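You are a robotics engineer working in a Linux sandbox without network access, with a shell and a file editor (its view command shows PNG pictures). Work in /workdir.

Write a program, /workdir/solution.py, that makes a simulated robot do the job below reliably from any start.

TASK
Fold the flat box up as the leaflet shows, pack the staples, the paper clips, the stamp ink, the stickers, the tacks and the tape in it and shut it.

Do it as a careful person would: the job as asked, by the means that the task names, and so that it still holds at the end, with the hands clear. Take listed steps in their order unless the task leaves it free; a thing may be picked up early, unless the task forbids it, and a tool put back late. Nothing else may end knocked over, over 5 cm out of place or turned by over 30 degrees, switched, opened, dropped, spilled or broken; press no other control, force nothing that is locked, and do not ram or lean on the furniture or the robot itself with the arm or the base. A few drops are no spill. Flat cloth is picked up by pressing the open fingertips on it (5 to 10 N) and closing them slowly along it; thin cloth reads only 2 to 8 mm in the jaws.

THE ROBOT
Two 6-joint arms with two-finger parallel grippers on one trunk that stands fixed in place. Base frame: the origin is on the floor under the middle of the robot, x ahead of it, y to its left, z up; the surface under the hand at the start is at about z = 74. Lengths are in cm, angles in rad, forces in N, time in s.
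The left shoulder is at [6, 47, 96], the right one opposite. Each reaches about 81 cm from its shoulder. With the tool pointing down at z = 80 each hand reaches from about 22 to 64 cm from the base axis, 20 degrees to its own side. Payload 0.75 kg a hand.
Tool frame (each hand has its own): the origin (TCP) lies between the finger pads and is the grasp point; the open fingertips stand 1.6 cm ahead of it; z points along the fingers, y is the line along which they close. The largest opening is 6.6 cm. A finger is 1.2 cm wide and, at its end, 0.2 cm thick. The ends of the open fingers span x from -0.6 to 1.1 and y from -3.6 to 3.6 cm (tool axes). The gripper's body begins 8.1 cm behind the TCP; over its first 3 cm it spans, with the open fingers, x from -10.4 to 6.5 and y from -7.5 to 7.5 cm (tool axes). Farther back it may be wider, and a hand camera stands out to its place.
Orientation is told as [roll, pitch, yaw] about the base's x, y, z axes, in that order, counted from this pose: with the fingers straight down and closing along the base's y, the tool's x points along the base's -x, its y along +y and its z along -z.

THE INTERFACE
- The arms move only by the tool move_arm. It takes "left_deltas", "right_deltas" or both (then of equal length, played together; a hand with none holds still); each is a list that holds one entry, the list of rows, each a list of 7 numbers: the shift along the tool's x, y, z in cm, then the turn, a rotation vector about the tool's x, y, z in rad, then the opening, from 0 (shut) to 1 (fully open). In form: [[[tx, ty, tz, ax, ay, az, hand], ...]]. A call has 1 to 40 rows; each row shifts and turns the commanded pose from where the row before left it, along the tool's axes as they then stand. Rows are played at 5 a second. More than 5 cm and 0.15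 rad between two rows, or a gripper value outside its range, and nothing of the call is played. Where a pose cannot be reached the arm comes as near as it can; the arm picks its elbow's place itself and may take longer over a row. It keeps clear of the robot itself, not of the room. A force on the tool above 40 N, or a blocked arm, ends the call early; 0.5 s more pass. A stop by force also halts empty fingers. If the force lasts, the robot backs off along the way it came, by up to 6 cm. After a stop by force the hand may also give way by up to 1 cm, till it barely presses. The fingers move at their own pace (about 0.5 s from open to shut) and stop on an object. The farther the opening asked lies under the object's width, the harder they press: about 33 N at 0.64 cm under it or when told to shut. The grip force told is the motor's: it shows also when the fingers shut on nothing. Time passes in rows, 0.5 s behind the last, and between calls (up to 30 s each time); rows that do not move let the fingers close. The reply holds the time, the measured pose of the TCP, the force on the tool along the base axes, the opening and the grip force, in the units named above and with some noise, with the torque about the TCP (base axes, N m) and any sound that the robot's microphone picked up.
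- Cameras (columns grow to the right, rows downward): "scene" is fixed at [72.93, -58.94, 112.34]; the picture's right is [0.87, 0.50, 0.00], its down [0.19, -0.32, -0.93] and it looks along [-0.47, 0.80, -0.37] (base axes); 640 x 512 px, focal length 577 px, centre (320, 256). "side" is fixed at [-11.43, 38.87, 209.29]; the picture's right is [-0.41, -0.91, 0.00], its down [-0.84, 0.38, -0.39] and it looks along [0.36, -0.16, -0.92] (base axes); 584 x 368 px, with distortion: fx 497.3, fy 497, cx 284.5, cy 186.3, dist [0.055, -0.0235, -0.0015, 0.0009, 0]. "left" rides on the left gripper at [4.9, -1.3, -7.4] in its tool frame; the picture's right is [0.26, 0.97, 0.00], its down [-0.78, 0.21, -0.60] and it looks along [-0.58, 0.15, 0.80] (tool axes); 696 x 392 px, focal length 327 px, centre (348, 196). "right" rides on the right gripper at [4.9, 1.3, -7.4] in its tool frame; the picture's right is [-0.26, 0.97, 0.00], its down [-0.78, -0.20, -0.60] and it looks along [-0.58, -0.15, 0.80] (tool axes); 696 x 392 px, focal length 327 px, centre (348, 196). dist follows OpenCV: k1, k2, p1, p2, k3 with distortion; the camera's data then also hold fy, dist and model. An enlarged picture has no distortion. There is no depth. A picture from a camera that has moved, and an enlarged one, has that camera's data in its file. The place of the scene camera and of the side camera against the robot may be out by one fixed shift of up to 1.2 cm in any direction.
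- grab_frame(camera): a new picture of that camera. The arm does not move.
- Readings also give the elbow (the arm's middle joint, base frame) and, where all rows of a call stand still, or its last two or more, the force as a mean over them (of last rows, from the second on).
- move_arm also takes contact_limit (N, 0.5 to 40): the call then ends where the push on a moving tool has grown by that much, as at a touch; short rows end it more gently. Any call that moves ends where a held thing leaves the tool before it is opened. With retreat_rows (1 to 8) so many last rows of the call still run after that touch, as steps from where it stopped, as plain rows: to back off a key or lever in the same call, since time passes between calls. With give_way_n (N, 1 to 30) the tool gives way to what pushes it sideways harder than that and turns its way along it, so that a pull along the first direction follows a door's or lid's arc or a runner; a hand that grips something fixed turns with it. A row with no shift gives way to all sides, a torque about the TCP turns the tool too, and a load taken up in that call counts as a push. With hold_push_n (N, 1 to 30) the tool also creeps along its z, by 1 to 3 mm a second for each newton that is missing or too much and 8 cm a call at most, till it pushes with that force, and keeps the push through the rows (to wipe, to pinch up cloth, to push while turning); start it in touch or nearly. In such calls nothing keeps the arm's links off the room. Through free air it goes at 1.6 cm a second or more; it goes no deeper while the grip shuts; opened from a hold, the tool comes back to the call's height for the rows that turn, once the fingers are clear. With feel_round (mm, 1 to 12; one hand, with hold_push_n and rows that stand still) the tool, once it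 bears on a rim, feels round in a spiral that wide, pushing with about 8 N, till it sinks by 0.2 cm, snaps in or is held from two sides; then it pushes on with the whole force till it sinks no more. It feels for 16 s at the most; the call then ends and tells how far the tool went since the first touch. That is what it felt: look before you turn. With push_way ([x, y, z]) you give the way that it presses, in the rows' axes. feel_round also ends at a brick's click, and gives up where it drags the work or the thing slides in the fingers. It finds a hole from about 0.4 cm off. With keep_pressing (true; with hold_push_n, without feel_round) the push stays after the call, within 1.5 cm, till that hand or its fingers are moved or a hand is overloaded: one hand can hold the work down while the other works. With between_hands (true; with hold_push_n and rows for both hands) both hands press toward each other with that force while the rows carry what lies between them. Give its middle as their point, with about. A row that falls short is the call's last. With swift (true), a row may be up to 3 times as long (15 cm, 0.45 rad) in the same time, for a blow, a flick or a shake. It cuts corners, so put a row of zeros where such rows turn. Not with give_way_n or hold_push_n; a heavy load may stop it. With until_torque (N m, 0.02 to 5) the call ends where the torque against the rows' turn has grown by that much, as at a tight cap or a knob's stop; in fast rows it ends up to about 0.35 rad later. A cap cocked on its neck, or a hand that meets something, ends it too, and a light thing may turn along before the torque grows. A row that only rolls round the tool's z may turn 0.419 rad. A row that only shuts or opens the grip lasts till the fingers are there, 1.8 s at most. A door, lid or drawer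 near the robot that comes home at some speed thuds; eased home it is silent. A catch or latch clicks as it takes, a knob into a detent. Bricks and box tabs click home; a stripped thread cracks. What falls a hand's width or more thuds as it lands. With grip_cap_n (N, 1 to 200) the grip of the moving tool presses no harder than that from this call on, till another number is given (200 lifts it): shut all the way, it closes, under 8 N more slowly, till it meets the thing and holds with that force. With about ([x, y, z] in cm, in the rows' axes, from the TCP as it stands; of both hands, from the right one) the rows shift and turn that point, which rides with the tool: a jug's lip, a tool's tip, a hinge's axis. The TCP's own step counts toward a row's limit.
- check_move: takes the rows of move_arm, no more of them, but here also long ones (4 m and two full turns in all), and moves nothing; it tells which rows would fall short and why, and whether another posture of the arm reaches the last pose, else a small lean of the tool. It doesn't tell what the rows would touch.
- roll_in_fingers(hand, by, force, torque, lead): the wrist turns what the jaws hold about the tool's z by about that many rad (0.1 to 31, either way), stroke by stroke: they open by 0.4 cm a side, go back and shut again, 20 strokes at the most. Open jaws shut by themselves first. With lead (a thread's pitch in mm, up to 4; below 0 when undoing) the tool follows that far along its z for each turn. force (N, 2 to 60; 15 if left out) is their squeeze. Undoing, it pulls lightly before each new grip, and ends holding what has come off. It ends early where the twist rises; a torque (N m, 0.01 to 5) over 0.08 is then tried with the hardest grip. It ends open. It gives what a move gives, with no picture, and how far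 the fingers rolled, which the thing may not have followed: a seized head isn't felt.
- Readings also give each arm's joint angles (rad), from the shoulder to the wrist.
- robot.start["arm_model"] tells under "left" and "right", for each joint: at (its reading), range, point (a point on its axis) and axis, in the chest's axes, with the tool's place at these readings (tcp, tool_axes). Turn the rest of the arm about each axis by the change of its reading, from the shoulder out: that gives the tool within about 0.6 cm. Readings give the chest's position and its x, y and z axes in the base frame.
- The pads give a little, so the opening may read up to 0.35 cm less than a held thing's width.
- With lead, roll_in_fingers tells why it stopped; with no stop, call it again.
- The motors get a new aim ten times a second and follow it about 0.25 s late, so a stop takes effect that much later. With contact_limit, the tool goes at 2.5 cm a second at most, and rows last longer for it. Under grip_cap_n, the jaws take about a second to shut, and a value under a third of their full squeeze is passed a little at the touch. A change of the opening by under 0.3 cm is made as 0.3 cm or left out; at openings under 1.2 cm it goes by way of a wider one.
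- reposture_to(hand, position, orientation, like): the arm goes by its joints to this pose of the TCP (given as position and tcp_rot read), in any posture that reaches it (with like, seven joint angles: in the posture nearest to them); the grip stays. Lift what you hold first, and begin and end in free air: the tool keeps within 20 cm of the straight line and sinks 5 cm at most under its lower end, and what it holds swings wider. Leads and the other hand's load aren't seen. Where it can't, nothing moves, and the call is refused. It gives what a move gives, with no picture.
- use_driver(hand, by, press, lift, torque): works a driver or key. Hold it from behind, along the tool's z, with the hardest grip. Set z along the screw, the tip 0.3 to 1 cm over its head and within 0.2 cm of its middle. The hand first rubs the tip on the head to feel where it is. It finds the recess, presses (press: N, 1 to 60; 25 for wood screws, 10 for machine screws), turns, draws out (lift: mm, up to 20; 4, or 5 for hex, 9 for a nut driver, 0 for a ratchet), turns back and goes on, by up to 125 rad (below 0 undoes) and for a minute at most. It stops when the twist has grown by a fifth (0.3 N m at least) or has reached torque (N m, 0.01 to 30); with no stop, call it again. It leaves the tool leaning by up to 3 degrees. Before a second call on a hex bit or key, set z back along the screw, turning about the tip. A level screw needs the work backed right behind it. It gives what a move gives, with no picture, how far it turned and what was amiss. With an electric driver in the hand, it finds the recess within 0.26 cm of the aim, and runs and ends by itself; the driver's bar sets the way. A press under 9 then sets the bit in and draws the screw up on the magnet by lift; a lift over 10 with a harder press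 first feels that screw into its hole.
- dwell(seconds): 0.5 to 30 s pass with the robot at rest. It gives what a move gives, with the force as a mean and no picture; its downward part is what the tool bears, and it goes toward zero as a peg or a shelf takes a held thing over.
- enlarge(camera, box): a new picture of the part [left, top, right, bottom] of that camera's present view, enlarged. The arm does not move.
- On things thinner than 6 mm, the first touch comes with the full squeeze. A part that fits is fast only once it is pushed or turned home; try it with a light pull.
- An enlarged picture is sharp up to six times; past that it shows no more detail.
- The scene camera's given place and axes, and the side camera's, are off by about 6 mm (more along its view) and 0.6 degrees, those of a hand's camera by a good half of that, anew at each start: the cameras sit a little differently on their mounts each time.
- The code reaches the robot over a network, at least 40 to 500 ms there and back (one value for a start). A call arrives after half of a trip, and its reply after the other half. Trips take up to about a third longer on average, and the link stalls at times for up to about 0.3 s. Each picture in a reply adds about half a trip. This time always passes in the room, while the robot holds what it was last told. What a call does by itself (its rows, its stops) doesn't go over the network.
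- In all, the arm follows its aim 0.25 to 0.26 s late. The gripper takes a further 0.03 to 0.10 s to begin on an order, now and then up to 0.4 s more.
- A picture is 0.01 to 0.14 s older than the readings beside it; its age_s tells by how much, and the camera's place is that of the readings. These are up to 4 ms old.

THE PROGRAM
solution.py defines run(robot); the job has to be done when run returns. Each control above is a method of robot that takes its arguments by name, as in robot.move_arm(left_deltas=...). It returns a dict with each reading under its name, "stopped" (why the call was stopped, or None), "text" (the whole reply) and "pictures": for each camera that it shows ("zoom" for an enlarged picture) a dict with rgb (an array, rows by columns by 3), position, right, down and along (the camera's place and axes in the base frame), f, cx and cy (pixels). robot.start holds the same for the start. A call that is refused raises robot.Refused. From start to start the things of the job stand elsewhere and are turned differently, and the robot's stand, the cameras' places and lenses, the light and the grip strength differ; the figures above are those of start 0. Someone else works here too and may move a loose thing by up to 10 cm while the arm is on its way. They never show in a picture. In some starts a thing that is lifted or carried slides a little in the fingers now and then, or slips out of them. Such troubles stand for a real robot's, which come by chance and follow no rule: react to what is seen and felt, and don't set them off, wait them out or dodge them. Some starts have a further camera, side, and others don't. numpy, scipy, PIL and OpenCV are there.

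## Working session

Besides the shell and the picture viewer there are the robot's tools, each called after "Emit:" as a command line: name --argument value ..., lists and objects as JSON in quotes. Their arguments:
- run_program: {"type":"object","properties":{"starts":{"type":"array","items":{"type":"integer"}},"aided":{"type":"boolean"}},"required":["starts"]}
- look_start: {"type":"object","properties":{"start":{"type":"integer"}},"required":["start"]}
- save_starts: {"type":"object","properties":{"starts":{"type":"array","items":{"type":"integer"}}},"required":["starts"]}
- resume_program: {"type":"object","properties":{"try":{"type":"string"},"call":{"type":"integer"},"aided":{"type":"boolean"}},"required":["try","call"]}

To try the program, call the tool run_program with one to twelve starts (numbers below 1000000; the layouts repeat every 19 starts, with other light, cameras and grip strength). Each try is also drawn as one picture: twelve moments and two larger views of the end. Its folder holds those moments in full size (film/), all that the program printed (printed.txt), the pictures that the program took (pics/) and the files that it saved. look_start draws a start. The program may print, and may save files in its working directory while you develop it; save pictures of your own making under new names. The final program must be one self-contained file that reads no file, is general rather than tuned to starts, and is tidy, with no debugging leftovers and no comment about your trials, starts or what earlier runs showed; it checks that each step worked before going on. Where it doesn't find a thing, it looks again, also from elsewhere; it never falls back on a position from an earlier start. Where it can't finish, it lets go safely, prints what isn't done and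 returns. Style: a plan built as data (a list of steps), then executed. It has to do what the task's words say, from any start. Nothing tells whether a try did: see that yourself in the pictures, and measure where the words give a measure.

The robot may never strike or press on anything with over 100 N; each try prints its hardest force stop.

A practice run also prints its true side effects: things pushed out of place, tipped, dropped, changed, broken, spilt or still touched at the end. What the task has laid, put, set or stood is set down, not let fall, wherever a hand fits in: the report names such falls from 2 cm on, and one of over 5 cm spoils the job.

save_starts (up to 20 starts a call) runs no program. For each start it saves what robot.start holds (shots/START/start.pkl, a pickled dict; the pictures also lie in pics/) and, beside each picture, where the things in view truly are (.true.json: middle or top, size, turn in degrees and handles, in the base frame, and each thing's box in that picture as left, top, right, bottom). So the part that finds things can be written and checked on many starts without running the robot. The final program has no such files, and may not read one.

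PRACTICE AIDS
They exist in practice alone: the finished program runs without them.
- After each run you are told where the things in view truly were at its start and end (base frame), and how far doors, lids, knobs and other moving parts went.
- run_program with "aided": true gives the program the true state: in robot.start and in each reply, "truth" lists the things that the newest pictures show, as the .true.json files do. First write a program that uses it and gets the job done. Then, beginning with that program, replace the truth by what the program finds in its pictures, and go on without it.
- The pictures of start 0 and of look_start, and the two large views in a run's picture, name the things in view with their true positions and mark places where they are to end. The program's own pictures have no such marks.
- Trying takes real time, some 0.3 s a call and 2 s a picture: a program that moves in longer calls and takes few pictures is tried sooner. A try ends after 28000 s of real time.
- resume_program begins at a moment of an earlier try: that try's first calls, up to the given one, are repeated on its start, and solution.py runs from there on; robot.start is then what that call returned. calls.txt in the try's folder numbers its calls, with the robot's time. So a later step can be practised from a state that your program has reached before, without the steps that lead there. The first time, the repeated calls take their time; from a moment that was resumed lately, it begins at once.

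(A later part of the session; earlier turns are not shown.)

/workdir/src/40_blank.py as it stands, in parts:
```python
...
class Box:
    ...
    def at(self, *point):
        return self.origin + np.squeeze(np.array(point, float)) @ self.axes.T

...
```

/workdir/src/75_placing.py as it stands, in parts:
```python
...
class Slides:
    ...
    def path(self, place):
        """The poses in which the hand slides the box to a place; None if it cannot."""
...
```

```bash
cd /workdir; cat src/60_folding.py
```

```text
# ---------------------------------------------------------------- folding flaps

PIN_FORCE = 20


def rest_after(angle):
    """Where a crease springs back to after it has been bent so far."""
    return 0.59 * angle


class Flap:
    """A flap that rises from a panel lying on the table, and one place along its crease to work at."""

    def __init__(self, box, crease, out, width, sense=1):
        self.box, self.width, self.sense = box, width, sense
        self.hinge, self.out = np.array([*crease, 0.0]), np.array([*out, 0.0])
        self.in_line = unit((box.at(self.hinge) - SHOULDER["left"]) * [1, 1, 0]) @ box.axes @ self.out > cos(22)

    def edge(self, angle, short=0.0):
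        """How far out and how high the flap's underside is at its free edge."""
        along, off = self.width - short, CARD / 2
        return np.array([along * cos(angle) + off * sin(angle), off + along * sin(angle) - off * cos(angle)])

    def hand(self, place, lean, across=0.0, opening=None):
        """The pose with the fingers' end at (out, height), leaning over the parent panel; across > 0 means the inner finger."""
        axes = self.box.axes @ rot(np.cross(self.out, Z), lean) @ frame(-Z, -self.sense * self.out)
        point = self.box.at(self.hinge + place[0] * self.out + place[1] * Z)
        way = unit((by_tip(point, axes, self.sense * across)[0] - SHOULDER["left"]) * [1, 1, 0])
        if self.in_line:
            aside = -np.degrees(np.arctan(np.cross(way, Z) @ axes[:, 2] / (np.cross(way, Z) @ axes[:, 0])))
            axes, point = axes @ rot(Y, aside), point + Z * 0.5 * abs(sin(aside))
        pose = by_tip(point, axes, self.sense * across)
        return pose if opening is None else (*pose, opening)

    def finger(self, arm, which):
        """How far out and how high the inner (1) or the outer (-1) finger's end is."""
        point, axes = arm.pose()
        end = point + axes @ [TIP_X, which * self.sense * arm.reading("opening") / 2, TIP_Z] - self.box.at(self.hinge)
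        return np.array([end @ self.box.axes @ self.out, end[2]])

    def key_poses(self, angle):
        """The poses that a stroke passes through, as far as room and reach go."""
        start = self.edge(angle)[0] + 0.5 - SPAN / 2 if angle else self.width - 2.8
        return [self.hand((start, 7), 0), self.hand((start, CARD / 2), -2), self.hand((-2.4, CARD), 49, 1.0, 2.0)]

    def straddle(self, arm, angle, doubt):
        """Comes down astride the flap and pins its parent; a raised flap is first drawn in by its edge. Tells where the pin is."""
        reach, height = self.edge(angle)
        wide = SPAN if angle else min(SPAN, reach + 1.3)
        beside = reach - 0.1 * height if angle else reach + (wide - reach) * 0.4
        if angle:
            arm.move(*[self.hand((reach + doubt + 0.3, z), -2, -SPAN / 2, SPAN) for z in (height + 1, 1.0)], grip_cap_n=200)
            self.hinge -= self.out * doubt
        pin = np.array([beside - wide, CARD])
        arm.move(self.hand(pin + [0, 0.8], -2, wide / 2, wide), step=1.5 if angle else 2.5, grip_cap_n=200)
        arm.settle()
        for force in (7, PIN_FORCE, PIN_FORCE):
            arm.push = (-Z * force, self.sense * wide / 4)
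            arm.move(self.hand(pin, -2.3, wide / 2), step=0.3)
            self.hinge += Z * (self.finger(arm, 1)[1] - CARD)
            if force == PIN_FORCE < arm.reading("contact_force")[2] + 5:
                break
        log(tell(f'dz {self.hinge[2]:.1f}', arm, self), end=' ')
        return pin

    def bear(self, arm, poses, across, force=PIN_FORCE + 3, slant=0.0, most=24, **options):
        """Moves through poses on the pinning finger, and eases its push as it leans: pressed hard, it would stick in the card."""
        for first in range(0, len(poses), 5):
            arm.push = (-force * (Z + slant * self.box.axes @ self.out), self.sense * across)
            arm.move(*poses[first:first + 5], turn=0.147, **options)
            felt = arm.reading("contact_force")[2]
            force = max(force + 0.7 * (np.clip(felt, 8, most) - felt), 12)
            log(f"{felt:.0f}",end=' ')


def lever(arm, flap, angle, doubt, lean=49):
    """One finger holds the parent panel down while the other levers the flap up by its edge; tells how far, or None."""
    pin = flap.straddle(arm, angle, doubt)
    reach, height = flap.edge(angle)
    least = reach - 1.2
    arm.grip(least, grip_cap_n=8 if angle else 10)
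    gap, reached = arm.reading("opening"), None
    if gap > least + 0.5:
        flap.hinge += flap.out * (flap.finger(arm, -1)[0] - reach + 0.1 * height + 0.1)
        log(tell('shut', arm, flap), end=' ')
        pin[0] = flap.finger(arm, 1)[0]
        shares = np.linspace(0, 1, 15) ** 1.3
        tilting = [flap.hand(pin, share * (lean + 2.5) - 2.5, gap / 2 - 0.3 * share) for share in shares]
        flap.bear(arm, tilting, gap / 2, slant=0 if angle else 0.3, most=24 if angle else 17)
        arm.hold(2.5)
        gap, moved = arm.reading("opening"), flap.finger(arm, 1)[0] - pin[0]
        if not angle:
            flap.hinge += flap.out * moved
        else:
            pin[0] += moved
        if gap > least + 0.3 or angle:
            reached = lean + np.degrees(np.arccos(np.clip((gap + 0.5 + pin[0] * cos(lean)) / flap.width, 0, 0.9)) if angle else np.arcsin(-pin[0] * sin(lean) / flap.width))
        log(tell(f'tilt {reached and round(reached)}', arm, flap))
        arm.push, eased = Arm.push, min(gap + 1.0, SPAN)
        arm.move(flap.hand(pin, lean, gap / 2, gap), flap.hand(pin + [-0.3, 0.4], lean, eased / 2, eased), turn=0.147, grip_cap_n=200)
    arm.push = Arm.push
    arm.move(flap.hand(pin + [1.0, 2.5], 20 if reached else 0, SPAN / 2, SPAN), turn=0.147, grip_cap_n=200)
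    return reached


def fold(arm, flap, angle, doubt, to, hold=6):
    """One finger holds the parent panel down while the other folds a raised flap over and lets it come back; tells how far."""
    pin, height = flap.straddle(arm, angle, doubt), flap.edge(angle)[1]

    def between(a):
        edge, face = flap.edge(a) - pin, flap.edge(a, 1.6) - pin
        early = np.degrees(np.arctan2(edge[1], edge[0]) - np.arcsin(min(height * (1 - (a - angle) / 150) / np.linalg.norm(edge), 1)))
        lean = np.clip(np.degrees(np.arctan2(face[1], face[0])), 0, 50)
        lean = np.clip(early, 0, lean) if a < 115 else lean
        across, up = np.array([cos(lean), sin(lean)]), np.array([-sin(lean), cos(lean)])
        points = np.array([flap.edge(a, short) - pin for short in np.linspace(0, flap.width, 40)])
        points = points[points @ up > -0.05]
        gap = min(np.max(points @ across - 0.1 * points @ up) - 0.2, SPAN)
        return flap.hand(pin, lean, gap / 2, gap), edge @ across

    arc = []
    for a in np.linspace(angle, to, int((to - angle) / 9) + 2)[1:]:
        pose, room = between(a)
        if room < 0.35:
            break
        arc.append(pose)
        reached = a
    flap.bear(arm, arc, 2.0, step=1.0)
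    log(tell(f'over {reached:.0f}', arm, flap), end=' ')
    arm.hold(hold)
    log(tell('held', arm, flap), end=' ')
    flap.bear(arm, [between(a)[0] for a in np.linspace(reached, rest_after(reached) - 8, 6)[1:]], 2.0, 14, step=1.0)
    log(tell('back', arm, flap))
    arm.push = Arm.push
    arm.move(flap.hand((flap.edge(rest_after(reached))[0] - 0.8, 3), 5, 0, SPAN), flap.hand((0, 7), 0), turn=0.147)
    return reached


def ear_paths(box, s, t, sense, to=154):
    """The poses that pinch an ear of a raised side (s: left -1, right 1; t: front -1, back 1) and turn it in, and those that let it come back."""
    hand = "left" if s < 0 else "right"
    begin, side = box.bend[f"{hand} {'front' if t < 0 else 'back'} ear"], np.clip(box.bend[f"{hand} side"], 78, 92)
    turning = [on_ear(box, s, t, sense, a, 80) for a in begin + (to - begin) * np.linspace(0, 1, 29)[1:] ** 0.6]
    back = [on_ear(box, s, t, sense, a, 80) for a in np.linspace(to, 90, 7)[1:]]
    return [on_ear(box, s, t, sense, begin, side), *turning], [*back, on_ear(box, s, t, sense, 90, 92)]


def on_ear(box, s, t, sense, angle, side):
    tilt = rot(Y, s * (90 - side))
    point = [s * 10.15, 0, CARD / 2] + tilt @ [-s * 4.3 * sin(angle), t * (8.25 + 4.3 * cos(angle)), 3.55]
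    return (*box.place(by_tip(point, tilt @ rot(Z, s * t * angle) @ frame(-Z, sense * X))), 0)


def pinch(arm, pose, opening):
    """Goes to a pose with the fingers open and shuts them on the card."""
    arm.move((*pose[:2], opening))
    arm.grip(0, grip_cap_n=200)
    if arm.reading("opening") < 0.1:
        arm.grip(opening)
        raise Trouble(f"the {arm.side} hand missed the card")


def hold_down(arm, pose, force):
    """Presses the open fingers on the card and leaves them there."""
    arm.move(backed(pose, 0.7))
    arm.push = (-Z * force, 0.0)
    arm.move(pose, step=0.3)


def on_floor(box, u, v, across):
    return (*box.place(by_tip((u, v, CARD), frame(-Z, across))), SPAN)


# ---------------------------------------------------------------- the double front wall

# How far outside and inside the front wall the fingers are, and how high, as they wipe the inner wall down to it.
WIPE = ((1.6, 3.0, 8.0), (1.6, 3.0, 4.9), (0.3, 3.0, 4.6), (0.3, 3.0, 3.4), (0.3, 2.9, 2.1), (0.3, 2.8, 0.8))
SEATS = ((6, 12), (0, 14), (-5.6, 14), (0, 18))  # Where along the wall it is rocked, and by how much.
WALL_LEAN = 40


def front_wall(box, u, sense):
    wall = Flap(box, (u, -8.65), (0, -1), 5.4, sense)
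    wall.in_line = False
    return wall


def polar(radius, angle):
    return radius * np.array([cos(angle), sin(angle)])


def lift_path(box, u, sense):
    """The poses in which a leaning hand gets under the inner wall and swings the whole front wall up by it."""
    wall, angle = front_wall(box, u, sense), box.bend["front wall"]
    edge = polar(6.0, angle) + polar(5.15, angle + box.bend["wall top"] + box.bend["inner wall"])
    radius, begin = np.linalg.norm(edge) - 1.0, np.degrees(np.arctan2(edge[1], edge[0]))
    low = max(edge[1] - 1.4, 0.7)
    places = [(edge[0] + 1.5, low + 1.5), (edge[0] + 1.2, low), (edge[0] - 0.6, low)]
    places += [polar(radius, begin + turn) for turn in np.linspace(6, 92 - angle, 7)]
    places += [polar(radius, begin + turn) for turn in (65 - angle, 45 - angle)]
    return [wall.hand(place, -WALL_LEAN, 0, 0) for place in (*places, places[-1] + [3, 2])]


def crease_paths(box, sense):
    """The poses in which a hand pinches the inner wall down to the crease atop the front wall, bends that, and lets it come back."""
    wall, angle = front_wall(box, 0, sense), box.bend["front wall"]
    way = angle + box.bend["wall top"] + box.bend["inner wall"]
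    parts = [(angle, way)], np.linspace((angle, way), (36, 138), 7)[1:], [(40, 120), (42, 104)]
    return [[wall.hand(polar(5.4, a) - polar(0.4, b) + [0, CARD / 2], b - 90, 0, 0) for a, b in part] for part in parts]


def roll_path(box, u=-7.5, gap=3.5):
    """The poses in which the upper finger lays the inner wall over while the lower one follows and pushes the front wall upright."""
    wall, angle = front_wall(box, u, -1), np.clip(box.bend["front wall"], 30, 75)
    bend = np.clip(box.bend["wall top"] + box.bend["inner wall"], 55, 110)
    upright = (89, max(bend + 3, 88), 2.1)
    states = [*np.linspace((angle, bend, 1.6), upright, 5), *np.linspace(upright, (93, 116, 2.1), 4)[1:]]
    places = [polar(5.5, a) + polar(0.6, a + 0.72 * b) + polar(r, a + b) + polar(0.3, a + b - 90) for a, b, r in states]
    return [wall.hand(place, -WALL_LEAN, gap / 2, gap) for place in (places[0] + polar(2.5, angle + bend - 90), *places)]


def wipe_path(box, u=7.5):
    return [astride_front(box, u, -8.65 + (inner - outer) / 2, z, inner + outer) for outer, inner, z in WIPE]


def astride_front(box, u, v, z, gap, lean=0):
    return (*box.place(by_tip((u, v, z), rot(X, -lean) @ frame(-Z, Y))), gap)


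def seat_tabs(arm, box, u, lean):
    """Pinches the double wall at its foot and rocks it, so that the inner finger drags the tabs down into their slots."""
    upright = astride_front(box, u, -8.35, 0.8, 0)
    arm.move(upright[:2], step=1.5)
    arm.settle()
    pinch(arm, upright, arm.opening)
    say('low',arm,box) #dev
    arm.move(astride_front(box, u, -8.35, 0.8, 0, lean), turn=0.05)
    arm.hold(2)
    say('lean',arm,box) #dev
    arm.move(upright, turn=0.08)


# ---------------------------------------------------------------- the lid

def on_lid(wall, bend, along, depth=0.0):
    """Where a spot is (y, z) that lies so far along the lid from its crease and so far off its middle plane, inwards."""
    way = wall + bend
    return np.array([8.65 + 5.4 * cos(wall) + along * cos(way) - depth * sin(way),
                     CARD / 2 + 5.4 * sin(wall) + along * sin(way) + depth * cos(way)])


def behind_lid(box, wall, bend, lean, sense, u=2.0, short=2.5):
    """The pose of a shut hand that carries the lid from behind: by its edge at first, then on its face."""
    way = max(90 - lean, wall + bend)
    place = on_lid(wall, bend, 16.5, -CARD / 2) - short * np.array([cos(way), sin(way)]) + 0.6 * np.array([cos(lean), -sin(lean)]) * sin(way)
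    return (*box.place(by_tip((u, place[0], max(place[1], 0.8)), rot(X, -lean) @ frame(-Z, sense * X))), 0)


def on_wing(box, s, lift, sense):
    """The pose that pinches a wing's far end while the lid is lifted so far."""
    tilt, hinge = rot(X, lift), np.array([0, 8.65, CARD / 2])
    inward = rot(Y, -s * 7)
    point = hinge + tilt @ ([s * 9.7, 25.0 - 8.65, 0] + inward @ [0, 0, 2.4])
    return (*box.place(by_tip(point, tilt @ inward @ rot(X, -20) @ frame(-Z, sense * X))), 0)


def on_side(box, s, v, lean, sense):
    """The pose that pinches a raised side."""
    return (*box.place(by_tip((s * 10.2, v, 3.7), rot(X, lean) @ frame(-Z, sense * X))), 0)


def from_front(box, place, sense):
    """The pose of a shut hand that leans out of the lid's way, its end at (y, z)."""
    return (*box.place(by_tip((0, *place), rot(X, 48) @ frame(-Z, sense * Y))), 0)


def on_flap(lid, bend):
    """A spot (y, z) on the outside of the lid's flap."""
    way = 90 + lid + bend
    return on_lid(90, lid, 16.4) + 3.0 * np.array([cos(way), sin(way)]) + 0.3 * np.array([sin(way), -cos(way)])


def astride_lid(box, wall, bend, sense):
    """The pose of an open hand with one finger on the lid and the other behind the back wall."""
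    lean, place = np.interp(wall + bend, (65, 140), (50, 35)), on_lid(wall, bend, 5.75, -CARD / 2)
    place[0] = max(place[0], 3.4)
    return (*box.place(by_tip((0, *place), rot(X, -lean) @ frame(-Z, sense * Y), -sense * SPAN / 2)), SPAN)
```

```bash
cd /workdir; for s in 3 13; do d=runs/116_start$s; echo; echo "=== $d"; cut -c1-360 $d/log.txt | grep -v '^\s*$' | tail -42; done
```

```text
=== runs/116_start3
   up -6.7,9.7 F=-4,1 o=0.0  LFE=88 FW=82 LS=85 ..
#348 front wall/1 33.4,24.1,0 FW=40(42) WT=6(1) IW=20(24)  @348 
#348 crease top of/0 33.4,24.1,0 FW=40(42) WT=6(1) IW=20(24) 
   hold -12.6,3.3 F=2,4 o=0.6  IW=24 FW=42 RFE=82 LFE=84 RS=84 
   held -12.8,2.5 F=-1,4 o=0.3 db=0.2,0.6,0 WT=100 FW=22 
   off -11.3,10.4 F=-2,-0 o=3.0  IW=18 WT=57 FW=34 ..
#369 crease top of/1 33.5,24.4,0 FW=36(34) WT=25(57) IW=51(18)  @369 
#369 roll inner wall/0 33.5,24.4,0 FW=36(34) WT=25(57) IW=51(18) 
  slide [33.52 24.41  0.18] -> [36.77 18.41 11.18] margin -3.1 -> 3.0
..
#382 roll inner wall/0 36.8,18.3,11 FW=36(34) WT=25(56) IW=50(18) RFE=75(86) <<#399 stopped in row 3 (right hand): the held thing left the tool>> {left read-aim [-0.92  1.05 -2.57] F [-0.6, 0.0, -0.2]} {right read-aim [ 0.67 -0.42 -0.04] F [0.0, -0.6, 2.0]} 
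   over -6.4,3.4 F=-3,7 o=3.4 db=-0.6,0.8,0 LFE=89 WT=91 FW=88 IW=37 LS=89 RS=89 {drift left [-0.22  0.32 -0.4 ]} 
   beside -7.5,4.5 F=-4,-0 o=3.3 db=0.5,0.1,0 RFE=90 WT=94 
   pinched -8.4,0.6 F=-2,8 o=2.4 db=-0.3,-1.0,0 IW=75 WT=89 {drift right [-0.2  -0.12  0.1 ]} 
   low -8.4,0.8 F=-1,0 o=0.8 db=-0.6,-0.1,0 IW=110 WT=70 <<#420 heard: click, click>> 
   lean -8.5,1.6 F=-2,6 o=1.1 db=-0.7,-0.1,3 FW=90 IW=100 WT=80 .
#426 roll inner wall/1 34.8,19.5,12 FW=87(90) WT=97(80) IW=99(99) LFE=79(90) RFE=79(90)  @426 
#426 click inner wall's/0 34.8,19.5,12 LFE=79(90) RFE=79(90)  @426 ..
#430 left lid wing/0 34.9,19.5,12 LS=80(90) LW=0(0) 
  slide [34.9  19.51 11.51] -> [ 34.4   35.51 -16.49] margin -5.1 -> 3.9
..
#443 left lid wing/0 34.5,35.2,-16 err=0.4,-0.1,-0.4 LW=0(0) | dz 0.0 o=5.9 F=14 a=0 h=0.4 | shut o=5.3 F=12 a=0 h=0.1 24 24 16 | tilt 57 o=4.1 F=18 a=51 h=-0.3
[0.17 1.33][0.16 1.06][0.12 2.15][0.17 2.46][0.20 2.21][0.17 2.26]
  !! TROUBLE the box is not seen clearly
[0.22 2.31][0.31 2.17][0.19 2.26][0.35 2.07][0.15 2.47][0.16 2.48]
  !! TROUBLE the box is not seen clearly
[0.15 1.10][0.19 0.47][0.34 1.98][0.40 2.01][0.37 2.21][0.38 2.02]
  !! TROUBLE the box is not seen clearly
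[0.19 1.29][0.19 0.53][0.32 2.00][0.39 2.01][0.48 2.02][0.44 2.02]
  !! TROUBLE the box is not seen clearly
[0.17 1.24][0.18 0.53][0.37 2.00][0.36 2.11][0.41 2.01][0.39 2.02]
  !! TROUBLE the box is not seen clearly
[0.15 0.99][0.15 0.66][0.35 1.99][0.38 2.03][0.40 2.02][0.41 2.05]
  !! TROUBLE the box is not seen clearly
[0.20 1.19][0.19 0.46][0.29 2.03][0.41 2.01][0.37 2.07][0.35 2.07]
  !! TROUBLE the box is not seen clearly
[0.13 0.93][0.21 0.48][0.31 1.98][0.41 2.01][0.39 2.01][0.38 2.01]
  !! TROUBLE the box is not seen clearly
[0.13 1.24][0.18 0.53][0.34 1.55][0.40 2.02][0.39 2.02][0.43 2.01]
  !! TROUBLE the box is not seen clearly
FAILED raise the left lid wing the box is not seen clearly
t 1184.0

=== runs/116_start13
   held -13.1,2.9 F=2,4 o=0.2  IW=15 WT=100 FW=28 
   off -10.8,9.9 F=0,-2 o=3.0  WT=56 FW=35 ..
#402 crease top of/1 45.0,31.3,-11 FW=37(35) WT=23(56) IW=48(14)  @402 
#402 roll inner wall/0 45.0,31.3,-11 FW=37(35) WT=23(56) IW=48(14) 
  slide [ 45.    31.28 -11.12] -> [43.25 21.28  3.88] margin -inf -> 1.6
.
#413 roll inner wall/0 43.5,21.0,4 FW=41(35) WT=21(56) IW=45(14) <<#430 stopped in row 3 (right hand): the held thing left the tool>> {left read-aim [-0.69  0.55 -1.99] F [0.8, -0.7, -0.2]} {right read-aim [ 1.52 -0.23  0.26] F [0.2, -1.2, 2.0]} 
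   over -7.0,3.0 F=1,5 o=3.6 db=-0.4,0.3,0 LFE=90 FW=88 WT=97 IW=36 LS=90 {drift left [-0.09  0.18 -0.29]} 
   beside -7.4,4.7 F=-5,-0 o=3.3  RS=90 <<#440 stopped in row 4 (right hand): the held thing left the tool>> {left read-aim [-0.52  0.08 -0.63] F [0.7, -0.4, 1.7]} {right read-aim [-1.53  1.16 -5.25] F [-1.4, -2.2, -0.2]} 
   pinched -8.4,0.5 F=-2,6 o=0.8 db=-0.4,0.2,0 IW=111 WT=69 {drift right [-0.36  0.07 -0.1 ]} 
   low -8.3,0.7 F=-1,1 o=0.8 db=-0.7,0.3,0  <<#456 heard: click, click>> 
   lean -8.5,1.8 F=-1,9 o=1.0 db=-0.5,0.1,4 RFE=90 IW=100 WT=80 {drift left [-0.21 -0.06 -0.11]} .
#463 roll inner wall/1 42.2,21.8,4 FW=87(90) WT=88(80) IW=95(99)  @463 
#463 click inner wall's/0 42.2,21.8,4  @463 .
#465 left lid wing/0 42.3,21.5,4 err=0.1,-0.3,-0.3 LW=0(0) | dz 0.0 o=5.8 F=20 a=0 h=0.1 | shut o=5.0 F=18 a=0 h=-0.1 27 25 19 | tilt 54 o=4.2 F=19 a=53 h=-0.5
..
#485 left lid wing/1 42.4,21.6,4 err=0.1,-0.3,-0.2 LW=23(26) | dz 0.1 o=6.6 F=15 a=26 h=0.3 | shut o=6.0 F=16 a=26 h=0.6 22 24 18 | tilt 105 o=3.1 F=13 a=109 h=0.6
..
#503 left lid wing/2 42.7,21.8,3 LW=59(61) | dz 0.0 o=6.5 F=24 a=61 h=0.3 26 19 18 | over 164 o=1.6 F=18 a=160 h=0.5 | held o=1.6 F=18 a=160 h=0.5 14 | back o=5.1 F=14 a=95 h=0.4
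..
#522 left lid wing/3 43.3,21.7,2 LW=92(95)  @522 
#522 right lid wing/0 43.3,21.7,2 RW=0(0) | dz 0.1 o=5.8 F=14 a=0 h=-0.1 | shut o=5.5 F=14 a=1 h=-0.3 14 18 21 | tilt 59 o=4.2 F=20 a=52 h=-1.1
[0.38 0.76][0.28 0.61][0.25 1.73][0.21 1.26][0.22 1.17][0.23 1.50]
  !! TROUBLE the box is not seen clearly
[0.30 0.71][0.23 0.65][0.22 1.71][0.15 1.12][0.20 1.58][0.14 1.15]
  !! TROUBLE the box is not seen clearly
[0.40 0.65][0.13 0.54][0.19 1.27][0.15 0.97][0.16 0.83][0.16 1.23]
  !! TROUBLE the box is not seen clearly
[0.34 2.01][0.25 0.65][0.21 1.56][0.14 0.99][0.17 1.37][0.13 0.89]
  !! TROUBLE the box is not seen clearly
[0.35 1.99][0.10 1.01][0.18 1.55][0.21 1.10][0.17 1.33][0.17 1.17]
  !! TROUBLE the box is not seen clearly
[0.43 0.57][0.14 0.60][0.20 1.47][0.20 0.81][0.18 1.41][0.15 1.30]
  !! TROUBLE the box is not seen clearly
[0.42 0.63][0.29 0.57][0.23 1.66][0.17 1.14][0.23 1.27][0.22 0.97]
  !! TROUBLE the box is not seen clearly
[0.46 0.66][0.16 0.65][0.23 1.64][0.22 1.18][0.18 0.92][0.19 0.81]
  !! TROUBLE the box is not seen clearly
[0.44 0.64][0.15 1.40][0.24 1.07][0.19 1.05][0.18 1.06][0.21 1.07]
  !! TROUBLE the box is not seen clearly
FAILED raise the right lid wing the box is not seen clearly
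t 1394.3
```

```bash
cd /workdir; cat src/20_arm.py
```

```text
# ---------------------------------------------------------------- moving an arm

PARKED = {"left": np.array([32.0, 40.0, 104.0]), "right": np.array([30.0, -36.0, 100.0])}
DETOURS = ((0.1, 0), (0.2, 0), (0.25, 0.15), (0.4, 0.2), (0.1, -0.2), (0.55, 0.4))


class Trouble(Exception):
    """A step did not work out."""


class Arm:
    """One arm, moved in true coordinates: joint offsets, sag and friction are made up for."""

    push = (np.zeros(3), 0.0)
    beyond = np.zeros(3)
    squeeze = 200
    white = None
    carrying = False

    def __init__(self, rig, side):
        self.rig, self.side = rig, side
        self.offset = np.zeros(6)
        self.mount = np.zeros(6)
        self.trim = self.sure_trim = np.zeros(6)
        self.way = np.zeros(6)
        self.opening = SPAN
        self.adrift = True
        self.aim = self.read()
        self.goal = self.joints()
        self.lens, (point, axes) = View(rig.last["pictures"][side]), self.aim
        self.bracket = axes.T @ (self.lens.point - point), axes.T @ self.lens.axes

    def reading(self, name):
        return self.rig.last[f"{self.side}_{name}"]

    def read(self):
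        axes = Rotation.from_euler("xyz", self.reading("tcp_rot")).as_matrix() @ DOWN
        return np.array(self.reading("position"), float), axes

    def joints(self):
        return np.delete(np.array(self.reading("joint angles"), float), 2) + self.offset

    def pose(self):
        return forward(self.side, self.joints())

    def lag(self, q, way):
        """How far the joints stay behind their aim, under gravity and friction."""
        point, _, elbow, wrist = links(self.side, q)
        out = [np.hypot(*(p - SHOULDER[self.side])[:2]) for p in (elbow, wrist, point)]
        load = 0.105 * out[0] + 0.08 * out[1] + 0.035 * out[2]
        sag = np.array([0, 2.3 * load, 5, 0, 0, 0])
        friction = np.array([5, 5 + 1.05 * load, 8, 3, 2.5, 5])
        return (way * friction - sag) / 1000 - self.trim

    def strain(self, q):
        """How far beyond their place the joints must aim for a finger to push as it should."""
        force, across = self.push
        if not np.any(force):
            return np.zeros(6)
        return force @ tip_jacobian(self.side, q, across) / 100 / STIFFNESS

    def aims(self, joint_path, openings):
        """What the controller must aim at (point, axes, opening) to take the arm through these true joint angles."""
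        aims = []
        for q, opening in zip(joint_path, openings):
            self.way = np.clip(self.way + (q - self.goal) / 0.002, -1, 1)
            aim = q - self.offset + self.lag(q, self.way) + self.strain(q)
            aims.append((*forward(self.side, np.clip(aim, LOWEST + 0.003, HIGHEST - 0.003)), opening))
            self.goal, self.opening = q, opening
        return aims

    def rows(self, aims):
        """The rows that lead through aims, and for each row the number of the aim that it leads to."""
        rows, numbers = [], []
        for number, (point, axes, opening) in enumerate(aims):
            shift, turn = point - self.aim[0], turn_of(self.aim[1].T @ axes)
            parts = int(max(np.linalg.norm(shift) / 4.9, np.linalg.norm(turn) / 0.148)) + 1
            for part in range(parts):
                now = self.aim[1] @ spin(turn * part / parts)
                rows.append([*map(float, now.T @ shift / parts), *map(float, turn / parts), float(np.clip(opening / SPAN, 0, 1))])
                numbers.append(number)
            self.aim = point, axes
        return rows, numbers

    def track(self, poses, step, turn, start=None):
        """Joint angles and openings along straight lines through poses (point, axes[, opening])."""
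        q, opening = self.goal if start is None else start, self.opening
        point, axes = forward(self.side, q)
        path, openings = [], []
        for pose in poses:
            wide = pose[2] if len(pose) > 2 else opening
            shift, twist = pose[0] - point, turn_of(axes.T @ pose[1])
            parts = int(max(np.linalg.norm(shift) / step, np.linalg.norm(twist) / turn) - 1e-6) + 1
            share = 0.0
            while share < 1 - 1e-6:
                before = q
                for stride in min(1 / parts, 1 - share) * np.array([1, 0.5, 0.25, 0.1]):
                    q = eased_posture(self.side, point + (share + stride) * shift, axes @ spin((share + stride) * twist), before)
                    if q is None or abs(q[3] - before[3]) < 0.22:
                        break
                share += stride
                if not within_limits(q) or np.abs(q - before).max() > 1.2:
                    raise Trouble(f"the {self.side} hand cannot reach {np.round(pose[0])}")
                path.append(q)
                openings.append(opening + share * (wide - opening))
            point, axes, opening = pose[0], pose[1], wide
        return path, openings

    def play(self, path, openings, **options):
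        self.squeeze = options.pop("grip_cap_n", self.squeeze)
        self.rig.play({self: self.aims(path, openings)}, grip_cap_n=self.squeeze, **options)

    def move(self, *poses, step=2.5, turn=0.11, **options):
        self.play(*self.track(poses, step, turn), **options)

    def insist(self, poses, **options):
        """Goes through poses against a load, aiming each time by as much beyond as the hand has stayed behind."""
        for pose in poses:
            self.move((pose[0] + self.beyond, *pose[1:]), **options)
            self.beyond = np.clip(self.beyond + 0.8 * (pose[0] - self.pose()[0]), -2, 2)
            if VERBOSE: say(f'{self.side[0]}{np.round(self.beyond,1)}',self,self.rig.box) #dev

    def swing(self, q, opening=None, **options):
        """Goes to joint angles by the straight way in joint space."""
        opening = self.opening if opening is None else opening
        path, last = [], forward(self.side, self.goal)
        for share in np.linspace(0, 1, 121)[1:]:
            here = self.goal + share * (q - self.goal)
            point, axes = forward(self.side, here)
            if share == 1 or np.linalg.norm(point - last[0]) > 3.2 or np.linalg.norm(turn_of(last[1].T @ axes)) > 0.105:
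                path.append(here)
                last = point, axes
        self.play(path, [opening] * len(path), **options)

    def posture_for(self, poses):
        """The joint angles at the first pose from which all the others can be passed through, or None."""
        found = []
        for q in postures(self.side, *poses[0][:2]):
            try:
                path = self.track(poses, 4.0, 0.2, q)[0]
            except Trouble:
                continue
            if all(within_limits(p, 0.09) for p in path):
                found.append(q)
        return max(found, key=lambda q: q[4]) if found else None

    def effort(self, poses):
        """How far the joints have to turn to begin a path, and how cramped it is; infinite if it cannot be followed."""
        q = self.posture_for(poses)
        room = self.rig.room.clearance(np.concatenate([hull(pose) for pose in poses]), False).min()
        return np.inf if q is None else np.abs(q - self.goal).max() + 10 * (q[4] < 0) + 3 * max(1.5 - room, 0)

    def travel(self, q, floor, opening=None):
        """Swings to joint angles above a height, by a higher way where the straight one passes too near something."""
        def margin(route):
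            hands = np.array([hull(forward(self.side, a + share * (b - a))) for a, b in zip([self.goal, *route], route)
                              for share in np.linspace(0.1, 0.9, 9)])
            return min(self.rig.room.clearance(hands).min() - 0.5, hands[..., 2].min() - floor + 3)

        self.rise(floor)
        self.beyond = Arm.beyond
        middle, home = (self.goal + q) / 2, postures(self.side, PARKED[self.side], DOWN)[0]
        ways = [middle + change for change in np.array([(0, -lift, tuck, 0, 0, 0) for lift, tuck in DETOURS])]
        routes = [[q], *[[way, q] for way in (*ways, home) if within_limits(way, 0.05)]]
        for stop in max(routes, key=lambda route: min(margin(route), 0)):
            self.swing(stop, opening, grip_cap_n=self.squeeze if opening is None else 200)
        if self.adrift:
            self.rezero()

    def begin(self, poses, opening, floor):
        """Goes over at a safe height to above the first pose of a path."""
        q = self.posture_for(from_above(poses, floor))
        if q is None:
            raise Trouble(f"the {self.side} hand cannot work at {np.round(poses[0][0])}")
        self.travel(q, floor, opening)

    def easiest(self, paths):
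        """Of several paths that do the same, the one that the joints follow best."""
        return min(paths, key=self.effort)

    def park(self, floor=TABLE + 14):
        home = postures(self.side, PARKED[self.side], DOWN)[0]
        if np.abs(home - self.goal).max() > 0.1:
            self.travel(home, floor, SPAN)

    def rise(self, height):
        """Goes straight up, and turns more upright on the way if the wrist needs that."""
        point, axes = forward(self.side, self.goal)
        if height - point[2] < 0.5:
            return
        ways = []
        for share in (0, 0.5, 1):
            with suppress(Trouble):
                ways = ways or self.track([(np.r_[point[:2], height], spin(share * np.cross(Z, axes[:, 2])) @ axes)], 2.5, 0.11)
        if not ways:
            raise Trouble(f"the {self.side} hand cannot rise from {np.round(point)}")
        self.play(*ways)

    def shift(self, by, **options):
        point, axes = forward(self.side, self.goal)
        self.move((point + by, axes), **options)

    def grip(self, opening, **options):
        self.play([self.goal], [opening], **options)

    def hold(self, seconds):
        self.rig.note(self.rig.robot.dwell(seconds=seconds))

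    def miss(self):
        return self.pose()[0] - forward(self.side, self.goal)[0]

    def settle(self, tolerance=0.12, tries=3):
        """In free air: corrects the aim until the hand is where it should be."""
        for _ in range(tries):
            wanted = self.goal - self.joints()
            if np.linalg.norm(self.miss()) < tolerance and np.abs(wanted).max() < 0.012:
                break
            self.trim = self.trim - np.clip(wanted, -0.03, 0.03)
            self.sure_trim = self.sure_trim if self.adrift else self.trim
            self.way = np.where(np.abs(wanted) > 0.003, np.sign(wanted), self.way)
            self.play([self.goal], [self.opening])

    def anchor(self):
        """After a stop the controller aims so that the arm stays where it has got to."""
        q = self.joints()
        self.aim, self.adrift = forward(self.side, q - self.offset + self.lag(q, 0)), True

    def resync(self):
        self.goal, self.way = self.joints(), np.zeros(6)
        self.anchor()

    def rezero(self):
        """In free air: tells the controller outright where the aim is."""
        turned = Rotation.from_matrix(self.aim[1] @ DOWN).as_euler("xyz")
        if self.rig.last['t']>20: log(f'{{drift {self.side} {self.miss()}}}',end=' ') #dev
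        self.rig.last = self.rig.robot.reposture_to(hand=self.side, position=self.aim[0].tolist(), orientation=turned.tolist(),
                                                    like=list(self.reading("joint angles")))
        self.adrift, self.trim = False, self.sure_trim

    def picture(self):
        """The hand camera's picture with the joint readings at which it was taken."""
        view = View(self.rig.robot.grab_frame(camera=self.side)["pictures"][self.side], self.white)
        self.white, view.arm, view.joints = view.white, self, self.joints() - self.offset
        view.point, view.axes = self.camera(view.joints)
        return view

    def camera(self, joints, offset=None, mount=None):
        offset = self.offset if offset is None else offset
        mount = self.mount if mount is None else mount
        point, axes = forward(self.side, joints + offset)
        place, turned = self.bracket
        return point + axes @ (place + mount[:3]), axes @ spin(mount[3:]) @ turned

    def unhidden(self, q, points):
        """Which points neither the open fingers nor the bench hide from the hand's camera."""
        point, axes = forward(self.side, q)
        eye = self.bracket[0]
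        rays, free = (points - point) @ axes - eye, self.rig.room.in_sight(point + axes @ eye, points)
        for x in (1.5, -1.0):
            crossing = eye + rays * (x - eye[0]) / np.minimum(rays[:, :1], -1e-3)
            free &= (crossing[:, 2] > 1.9) | (np.abs(crossing[:, 1]) < 3.0)
        return free


class Rig:
    """The robot, its newest readings and its two arms."""

    def __init__(self, robot):
        self.robot, self.last, self.room, self.clicks = robot, robot.start, Room(), 0
        self.left, self.right = Arm(self, "left"), Arm(self, "right")
        self.arms = {"left": self.left, "right": self.right}

    def note(self, reply):
        self.last = reply
        self.clicks += sum(line.count("click") for line in reply["text"].splitlines() if line.startswith("heard"))

    def play(self, aims, **options):
        """Takes one arm or both through their aims. Card that leaves the jaws is no reason to stop."""
        rows, numbers = zip(*[arm.rows(own) for arm, own in aims.items()])
        count = max(map(len, rows))
        rows = [own + [[0.0] * 6 + [own[-1][6]]] * (count - len(own)) for own in rows]
        for first in range(0, count, 40):
            self.note(self.robot.move_arm(**{f"{arm.side}_deltas": [own[first:first + 40]] for arm, own in zip(aims, rows)}, **options))
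            text = self.last["text"]
            if self.last["stopped"] or "out of reach" in text:
                slipped = re.search(r"row (\d+).*left the tool", text)
                if slipped and not any(arm.carrying for arm in aims):
                    row = first + int(slipped[1]) - 1
                    rest = {arm: [(*arm.aim, arm.opening)] for arm in self.arms.values()}
                    rest.update({arm: aims[arm][own[min(row, len(own) - 1)]:] for arm, own in zip(aims, numbers)})
                    for arm in rest:
                        log(f"{{{arm.side} read-aim {arm.read()[0]-rest[arm][0][0]} F {arm.reading('contact_force')}}}",end=' ') #dev
                        arm.anchor()
                    self.play(rest, **options)
                    return
                for arm in self.arms.values() if self.last["stopped"] else aims:
                    arm.resync()
                raise Trouble(f"the {' or '.join(arm.side for arm in aims)} hand was stopped on its way")
```

```bash
cd /workdir; sed -n 1,60p tmp/gv.py; for s in 2:218 18:250 3:458 13:537; do d=runs/116_start${s%%:*}; n=${s##*:}; echo == $d; awk -v n=$n '$1+0>=n-8 && $1+0<=n+22' $d/calls.txt | cut -c1-140 | head -5; ls $d/pics | grep png | wc -l; done
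```

```text
import sys; sys.path[:0]=['/workdir']
from solution import *
import json,glob,os
from PIL import Image
def load_view(job,f):
    d=json.load(open(f[:-4]+'.json')); d['rgb']=np.array(Image.open(f).convert('RGB'))
    arm=job.left if 'left' in os.path.basename(f) else job.right
    v=View(d,arm.white); axes=v.axes@arm.bracket[1].T; point=v.point-axes@arm.bracket[0]
    v.arm,v.joints=arm,postures(arm.side,point,axes)[0]; v.point,v.axes=arm.camera(v.joints); v.rgb=d['rgb']; v.name=os.path.basename(f)[:-4]
    return v
def pics(run,lo=0,hi=99999):
    return [f for f in sorted(glob.glob(f'/workdir/runs/{run}/pics/*.png'),key=lambda f:int(os.path.basename(f).split('_')[0])) if lo<=int(os.path.basename(f).split('_')[0])<=hi and ('left' in f[-10:] or 'right' in f[-10:])]
def draw(im,v,g,c):
    P=cv2.convexHull(np.int32(v.project(g.corners())*16)); cv2.polylines(im,[P],True,c,1,cv2.LINE_AA,4)
def sheet(ims,path='/workdir/tmp/m.png',cols=2):
    h,w=ims[0].shape[:2]; W=np.zeros((h*((len(ims)+cols-1)//cols),w*cols,3),np.uint8)
    for i,m in enumerate(ims): W[h*(i//cols):h*(i//cols+1),w*(i%cols):w*(i%cols+1)]=m
    Image.fromarray(W).save(path)
if __name__=='__main__':
    job=load_job('113_start11',599)[0]; ims=[]
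    for f in pics('113_start11',666):
        v=load_view(job,f)
        if v.point[2]<90.5 and v.arm.side=='right':
            r=spot_good(job.room,job.box,v,'staples'); im=v.rgb.copy()
            if r: draw(im,v,r[0],(255,0,0)); draw(im,v,Good('s',[33.1,-20.4,74.4],-22,(5,2.8,1.8)),(255,255,0)); print(v.name,v.point,r[0].place,r[0].yaw,r[0].size,r[1])
            ims.append(im)
    print(len(ims)); sheet(ims[:4])
== runs/116_start2
210 354.6 s move_arm
211 356.1 s move_arm
212 357.4 s move_arm
213 360.3 s move_arm
214 360.5 s grab_frame
90
== runs/116_start18
242 374.8 s move_arm
243 380.4 s move_arm
244 381.9 s move_arm
245 383.7 s move_arm
246 385.4 s move_arm
86
== runs/116_start3
450 867.2 s move_arm
451 873.0 s move_arm
452 874.9 s move_arm
453 877.2 s move_arm
454 879.3 s move_arm
122
== runs/116_start13
529 1075.6 s move_arm
530 1076.8 s move_arm
531 1082.8 s move_arm
532 1084.7 s move_arm
533 1086.9 s move_arm
130
```

```bash
cd /workdir; sed -n 1,250p src/80_steps.py
```

```text
# ---------------------------------------------------------------- the steps

class Job:
    """The robot and all that is known of the things."""

    def __init__(self, robot):
        self.rig = Rig(robot)
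        self.left, self.right, self.room = self.rig.left, self.rig.right, self.rig.room
        self.box, self.views, self.matches, self.goods = None, [], [], {}

    @property
    def above(self):
        return self.box.above if self.box else TABLE + 14

    def other(self, arm):
        return self.right if arm is self.left else self.left

    def let_go(self):
        """Opens the fingers and draws both hands out of the work; a thing that is still held is set down first."""
        for arm in (self.right, self.left):
            arm.push = Arm.push
            try:
                point, axes = forward(arm.side, arm.goal)
                if arm.carrying and arm.reading("opening") > 1.5:
                    with suppress(Trouble):
                        arm.move((np.r_[point[:2], TABLE + 2], axes), contact_limit=8)
                    point = arm.pose()[0]
                arm.carrying = False
                if point[2] < self.above + 6:
                    arm.grip(max(arm.opening, min(arm.reading("opening") + 2, SPAN)), grip_cap_n=200)
                    arm.move(backed(forward(arm.side, arm.goal), 6))
                arm.park(self.above)
            except Trouble:
                arm.resync()


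class Step:
    """Something to get done: what the hands need room for, how it is looked at, when it is done, and one try at it."""

    tries, tried, touched = 4, 0, False

    def needs(self, box):
        return []

    def look(self, job):
        pass


class FindBlank(Step):
    name, tries = "find the flat box", 3

    def done(self, job):
        return job.box is not None

    def attempt(self, job):
        job.views = [overlook(arm, *OVERLOOKS[arm.side][self.tried]) for arm in (job.left, job.right)]
        scene = View(job.rig.robot.grab_frame(camera="scene")["pictures"]["scene"])
        box, fit = max(map(spot_blank, [*job.views, scene]), key=lambda found: found[1])
        if fit < 0.3:
            raise Trouble("the flat box is not in view")
        job.room.leaflet = leaning_board(box.edges()[0][:, 0].max() - 1, box.origin[1] + 6, 0, 25)
        job.right.park()
        matches = []
        for arm in (job.left, job.right):
            for q in lookouts(arm, box, 6):
                view = look_from(arm, q, box.above)
                rim = lock_on_blank(view, spot_blank(view, box)[0])
                job.views.append(view)
                if len(rim[0]) > 25:
                    matches.append((view, rim))
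                    misfits = calibrate(job.rig, box, matches)
            arm.park()
        while len(matches) > 9 and misfits.max() > 1.3:
            del matches[int(misfits.argmax())]
            misfits = calibrate(job.rig, box, matches)
        log('misfits',misfits,[len(m[1][0]) for m in matches])
        if len(matches) < 7 or misfits.max() > 1.5 + 0.4 * self.tried:
            raise Trouble("the pictures of the flat box do not agree")
        job.box, job.matches = box, matches


class FindSurroundings(Step):
    name, tries = "find the leaflet and the tray", 3

    def done(self, job):
        return job.room.table is not None

    def attempt(self, job):
        box, room = job.box, job.room
        foot = room.leaflet[0] + [0, (0, -12, 12)[self.tried], 0]
        places = stations(job.left, [foot + [6, 0, 9]], (34, 42), box.above, list(product(range(-60, 61, 15), (-25, -10), (0,))))
        places.sort(key=lambda q: forward("left", q)[0][1])
        job.views += [look_from(job.left, places[int(share * len(places))], box.above) for share in (0.05, 0.5, 0.95) if places]
        job.left.park()
        job.views.append(overlook(job.right, *OVERLOOKS["right"][1 + self.tried]))
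        job.right.park()
        for view in job.views:
            view.point, view.axes = view.arm.camera(view.joints)
        room.tray, leaflet = find_tray(job.views), find_leaflet(box, job.views)
        if room.tray is None or (leaflet is None and self.tried < self.tries - 1):
            raise Trouble("the tray or the leaflet is not in view")
        room.leaflet = leaflet or room.leaflet
        corners = [room.tray[0] + room.tray[1][:, :2] @ (TRAY_HALF * signs) for signs in product((1, -1), repeat=2)]
        corners += [leaflet[0] + k * 20 * leaflet[1][:, 1] + 12 * X for k in (1, -1) if leaflet]
        room.widen_table([*corners, *box.edges()[0]])
        job.views = []


class FeelHeight(Step):
    """Pictures tell poorly how far the fingers are from the table: a few touches settle that."""

    name, tries = "feel how high the box lies", 2
    TOUCHES = (("right", 52, 5), ("right", 62, 40), ("left", 52, 40), ("left", 50, 0), ("left", 28, 0), ("left", 32, -40))

    def done(self, job):
        return not job.matches

    def attempt(self, job):
        touches = []
        for side, far, lean in self.TOUCHES:
            arm = job.rig.arms[side]
            pose = touch_pose(arm, job.box, far, lean)
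            if pose:
                job.other(arm).park()
                touches.append(touch(arm, job.box, pose))
        calibrate(job.rig, job.box, job.matches, touches)
        job.matches = []


class FeelTable(Step):
    """Beyond the lid's end there may be more room than between the bench and the leaflet."""

    name = "feel how far the table goes"

    def done(self, job):
        return self.touched

    def attempt(self, job):
        shoulder, beside = SHOULDER["left"], job.box.origin[1] + 54 - SHOULDER["left"][1]
        for ahead in (max(50 ** 2 - beside ** 2, 30 ** 2) ** 0.5, 24):
            point = np.array([shoulder[0] + ahead, shoulder[1] + beside, job.box.origin[2]])
            with suppress(Trouble):
                touch(job.left, job.box, by_tip(point, rot(Z, np.degrees(np.arctan2(beside, ahead))) @ DOWN))
                job.room.widen_table([point])


class Raise(Step):
    """Creases a flap and leaves it standing."""

    tries = 9
    FLAPS = {  # A place on the crease, the way out, the width; the angle that is enough, and how far it is bent for that.
        "left side": ((-10.15, 0), (-1, 0), 5.35, 83, 154),
        "right side": ((10.15, 0), (1, 0), 5.35, 83, 154),
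        "inner wall": ((0, -14.65), (0, -1), 5.15, 10, 40),
        "left lid wing": ((-9.7, 23), (-1, 0), 4.55, 87, 164),
        "right lid wing": ((9.7, 23), (1, 0), 4.55, 87, 164),
        "lid flap": ((0, 30.45), (0, 1), 4.5, 50, 106),
    }

    def __init__(self, flap):
        self.name, self.flap = f"raise the {flap}", flap
        *self.shape, self.enough, self.to = self.FLAPS[flap]

    def angle(self, box):
        return box.bend[self.flap] if box.bend[self.flap] > 12 else 0

    def needs(self, box):
        return [("left", [Flap(box, *self.shape, sense).key_poses(self.angle(box)) for sense in (1, -1)])]

    def look(self, job):
        inspect(job.left, job.box, [self.flap], [self.flap] * self.touched)

    def done(self, job):
        return job.box.bend[self.flap] >= self.enough

    def attempt(self, job):
        box, arm, angle = job.box, job.left, self.angle(job.box)
        flap = min((Flap(box, *self.shape, sense) for sense in (1, -1)), key=lambda flap: arm.effort(flap.key_poses(angle)))
        hinge, box.creased = flap.hinge.copy(), box.creased | {self.flap}
        flap.name,flap.hinge0=self.flap,hinge.copy() #dev
        arm.begin(flap.key_poses(angle), SPAN, box.above)
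        if angle > self.enough - 12:
            self.to += 5
        reached = lever(arm, flap, angle, 0.4) if angle < 30 else fold(arm, flap, angle, 0.4, self.to)
        box.origin = box.at((flap.hinge - hinge) * [1, 1, 0])
        box.bend[self.flap] = max(rest_after(reached or 0), angle)


class TurnEar(Step):
    def __init__(self, hand, end):
        self.ear, self.side, self.signs = f"{hand} {end} ear", f"{hand} side", (HANDED[hand], -1 if end == "front" else 1)
        self.name = f"turn in the {self.ear}"

    def key_poses(self, box, sense):
        over, back = ear_paths(box, *self.signs, sense)
        return over[::3] + back[-1:]

    def needs(self, box):
        return [("left", [self.key_poses(box, sense) for sense in (1, -1)])]

    def look(self, job):
        inspect(job.left, job.box, [self.ear], [self.ear, self.side], 0.45 if self.done(job) else 0.13)

    def done(self, job):
        return job.box.bend[self.ear] > 68

    def attempt(self, job):
        box, arm = job.box, job.left
        over, back = ear_paths(box, *self.signs, min((1, -1), key=lambda sense: arm.effort(self.key_poses(box, sense))))
        arm.begin(over, 4.5, box.above)
        pinch(arm, over[0], 4.5)
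        box.creased |= {self.ear}
        arm.move(*over[1:], turn=0.147)
        arm.hold(3)
        arm.move(*back, turn=0.147)
        arm.grip(3.0)
        box.bend[self.ear] = 86


class RaiseFrontWall(Step):
    """The left hand holds the box down while the right one creases the front wall."""

    name = "raise the front wall"
    PANELS = ["front wall", "wall top", "inner wall"]

    @staticmethod
    def lifts(box):
        return [lift_path(box, u, sense) for u in (-7, -2, 3) for sense in (-1, 1)]

    def needs(self, box):
        return [("left", [[on_floor(box, 0, 3.5, -X)]]), ("right", [path[1::4] for path in self.lifts(box)])]

    def look(self, job):
        inspect(job.left, job.box, ["front wall"], self.PANELS * self.touched, 0.2)

    def done(self, job):
        return job.box.bend["front wall"] > 28

    @staticmethod
    def hold_box(job):
        pose = on_floor(job.box, 0, 3.5, -X)
        job.left.begin([pose], SPAN, job.above)
        hold_down(job.left, pose, 20)
        job.left.push = Arm.push

    def attempt(self, job):
        box, right = job.box, job.right
        *path, back, off, away = roomiest(right, box, self.lifts(box))
        self.hold_box(job)
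        right.begin(path, 0, box.above)
```

```bash
cd /workdir; cat > tmp/sh.py <<'E'
import sys,glob,os
from PIL import Image
# usage: sh.py out cols scale files...
out,cols,sc=sys.argv[1],int(sys.argv[2]),float(sys.argv[3]); fs=sys.argv[4:]
ims=[Image.open(f).convert('RGB') for f in fs]; w,h=int(max(i.width for i in ims)*sc),int(max(i.height for i in ims)*sc)
W=Image.new('RGB',(w*cols,h*((len(ims)+cols-1)//cols)))
for i,m in enumerate(ims): W.paste(m.resize((int(m.width*sc),int(m.height*sc))),(w*(i%cols),h*(i//cols)))
W.save(out)
E
cat > tmp/at.py <<'E'
import sys,glob,os,re
# usage: at.py run call n -> picture files of the first n grab_frame calls from this call on
d='/workdir/runs/'+sys.argv[1]; c=int(sys.argv[2]); n=int(sys.argv[3])
calls=[l.split() for l in open(d+'/calls.txt') if l[:1].isdigit()]
g=[int(l[0]) for l in calls if 'grab_frame' in l[-1] or 'enlarge' in l[-1]]
fs=sorted([f for f in glob.glob(d+'/pics/*.png') if int(os.path.basename(f).split('_')[0])>0],key=lambda f:int(os.path.basename(f).split('_')[0]))
assert len(fs)==len(g),(len(fs),len(g))
print(' '.join([f for f,k in zip(fs,g) if k>=c][:n]))
E
python3 tmp/at.py 116_start2 236 2;  python3 tmp/at.py 116_start18 246 2; python3 tmp/at.py 116_start3 455 2; python3 tmp/at.py 116_start13 535 2
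python3 tmp/sh.py tmp/m.png 2 0.9 $(python3 tmp/at.py 116_start2 236 1;  python3 tmp/at.py 116_start18 246 1; python3 tmp/at.py 116_start3 455 1; python3 tmp/at.py 116_start13 535 1)
```

```text
/workdir/runs/116_start2/pics/277_left.png /workdir/runs/116_start2/pics/279_left.png
/workdir/runs/116_start18/pics/292_left.png /workdir/runs/116_start18/pics/294_left.png
/workdir/runs/116_start3/pics/512_left.png /workdir/runs/116_start3/pics/514_left.png
/workdir/runs/116_start13/pics/596_left.png /workdir/runs/116_start13/pics/598_left.png
```

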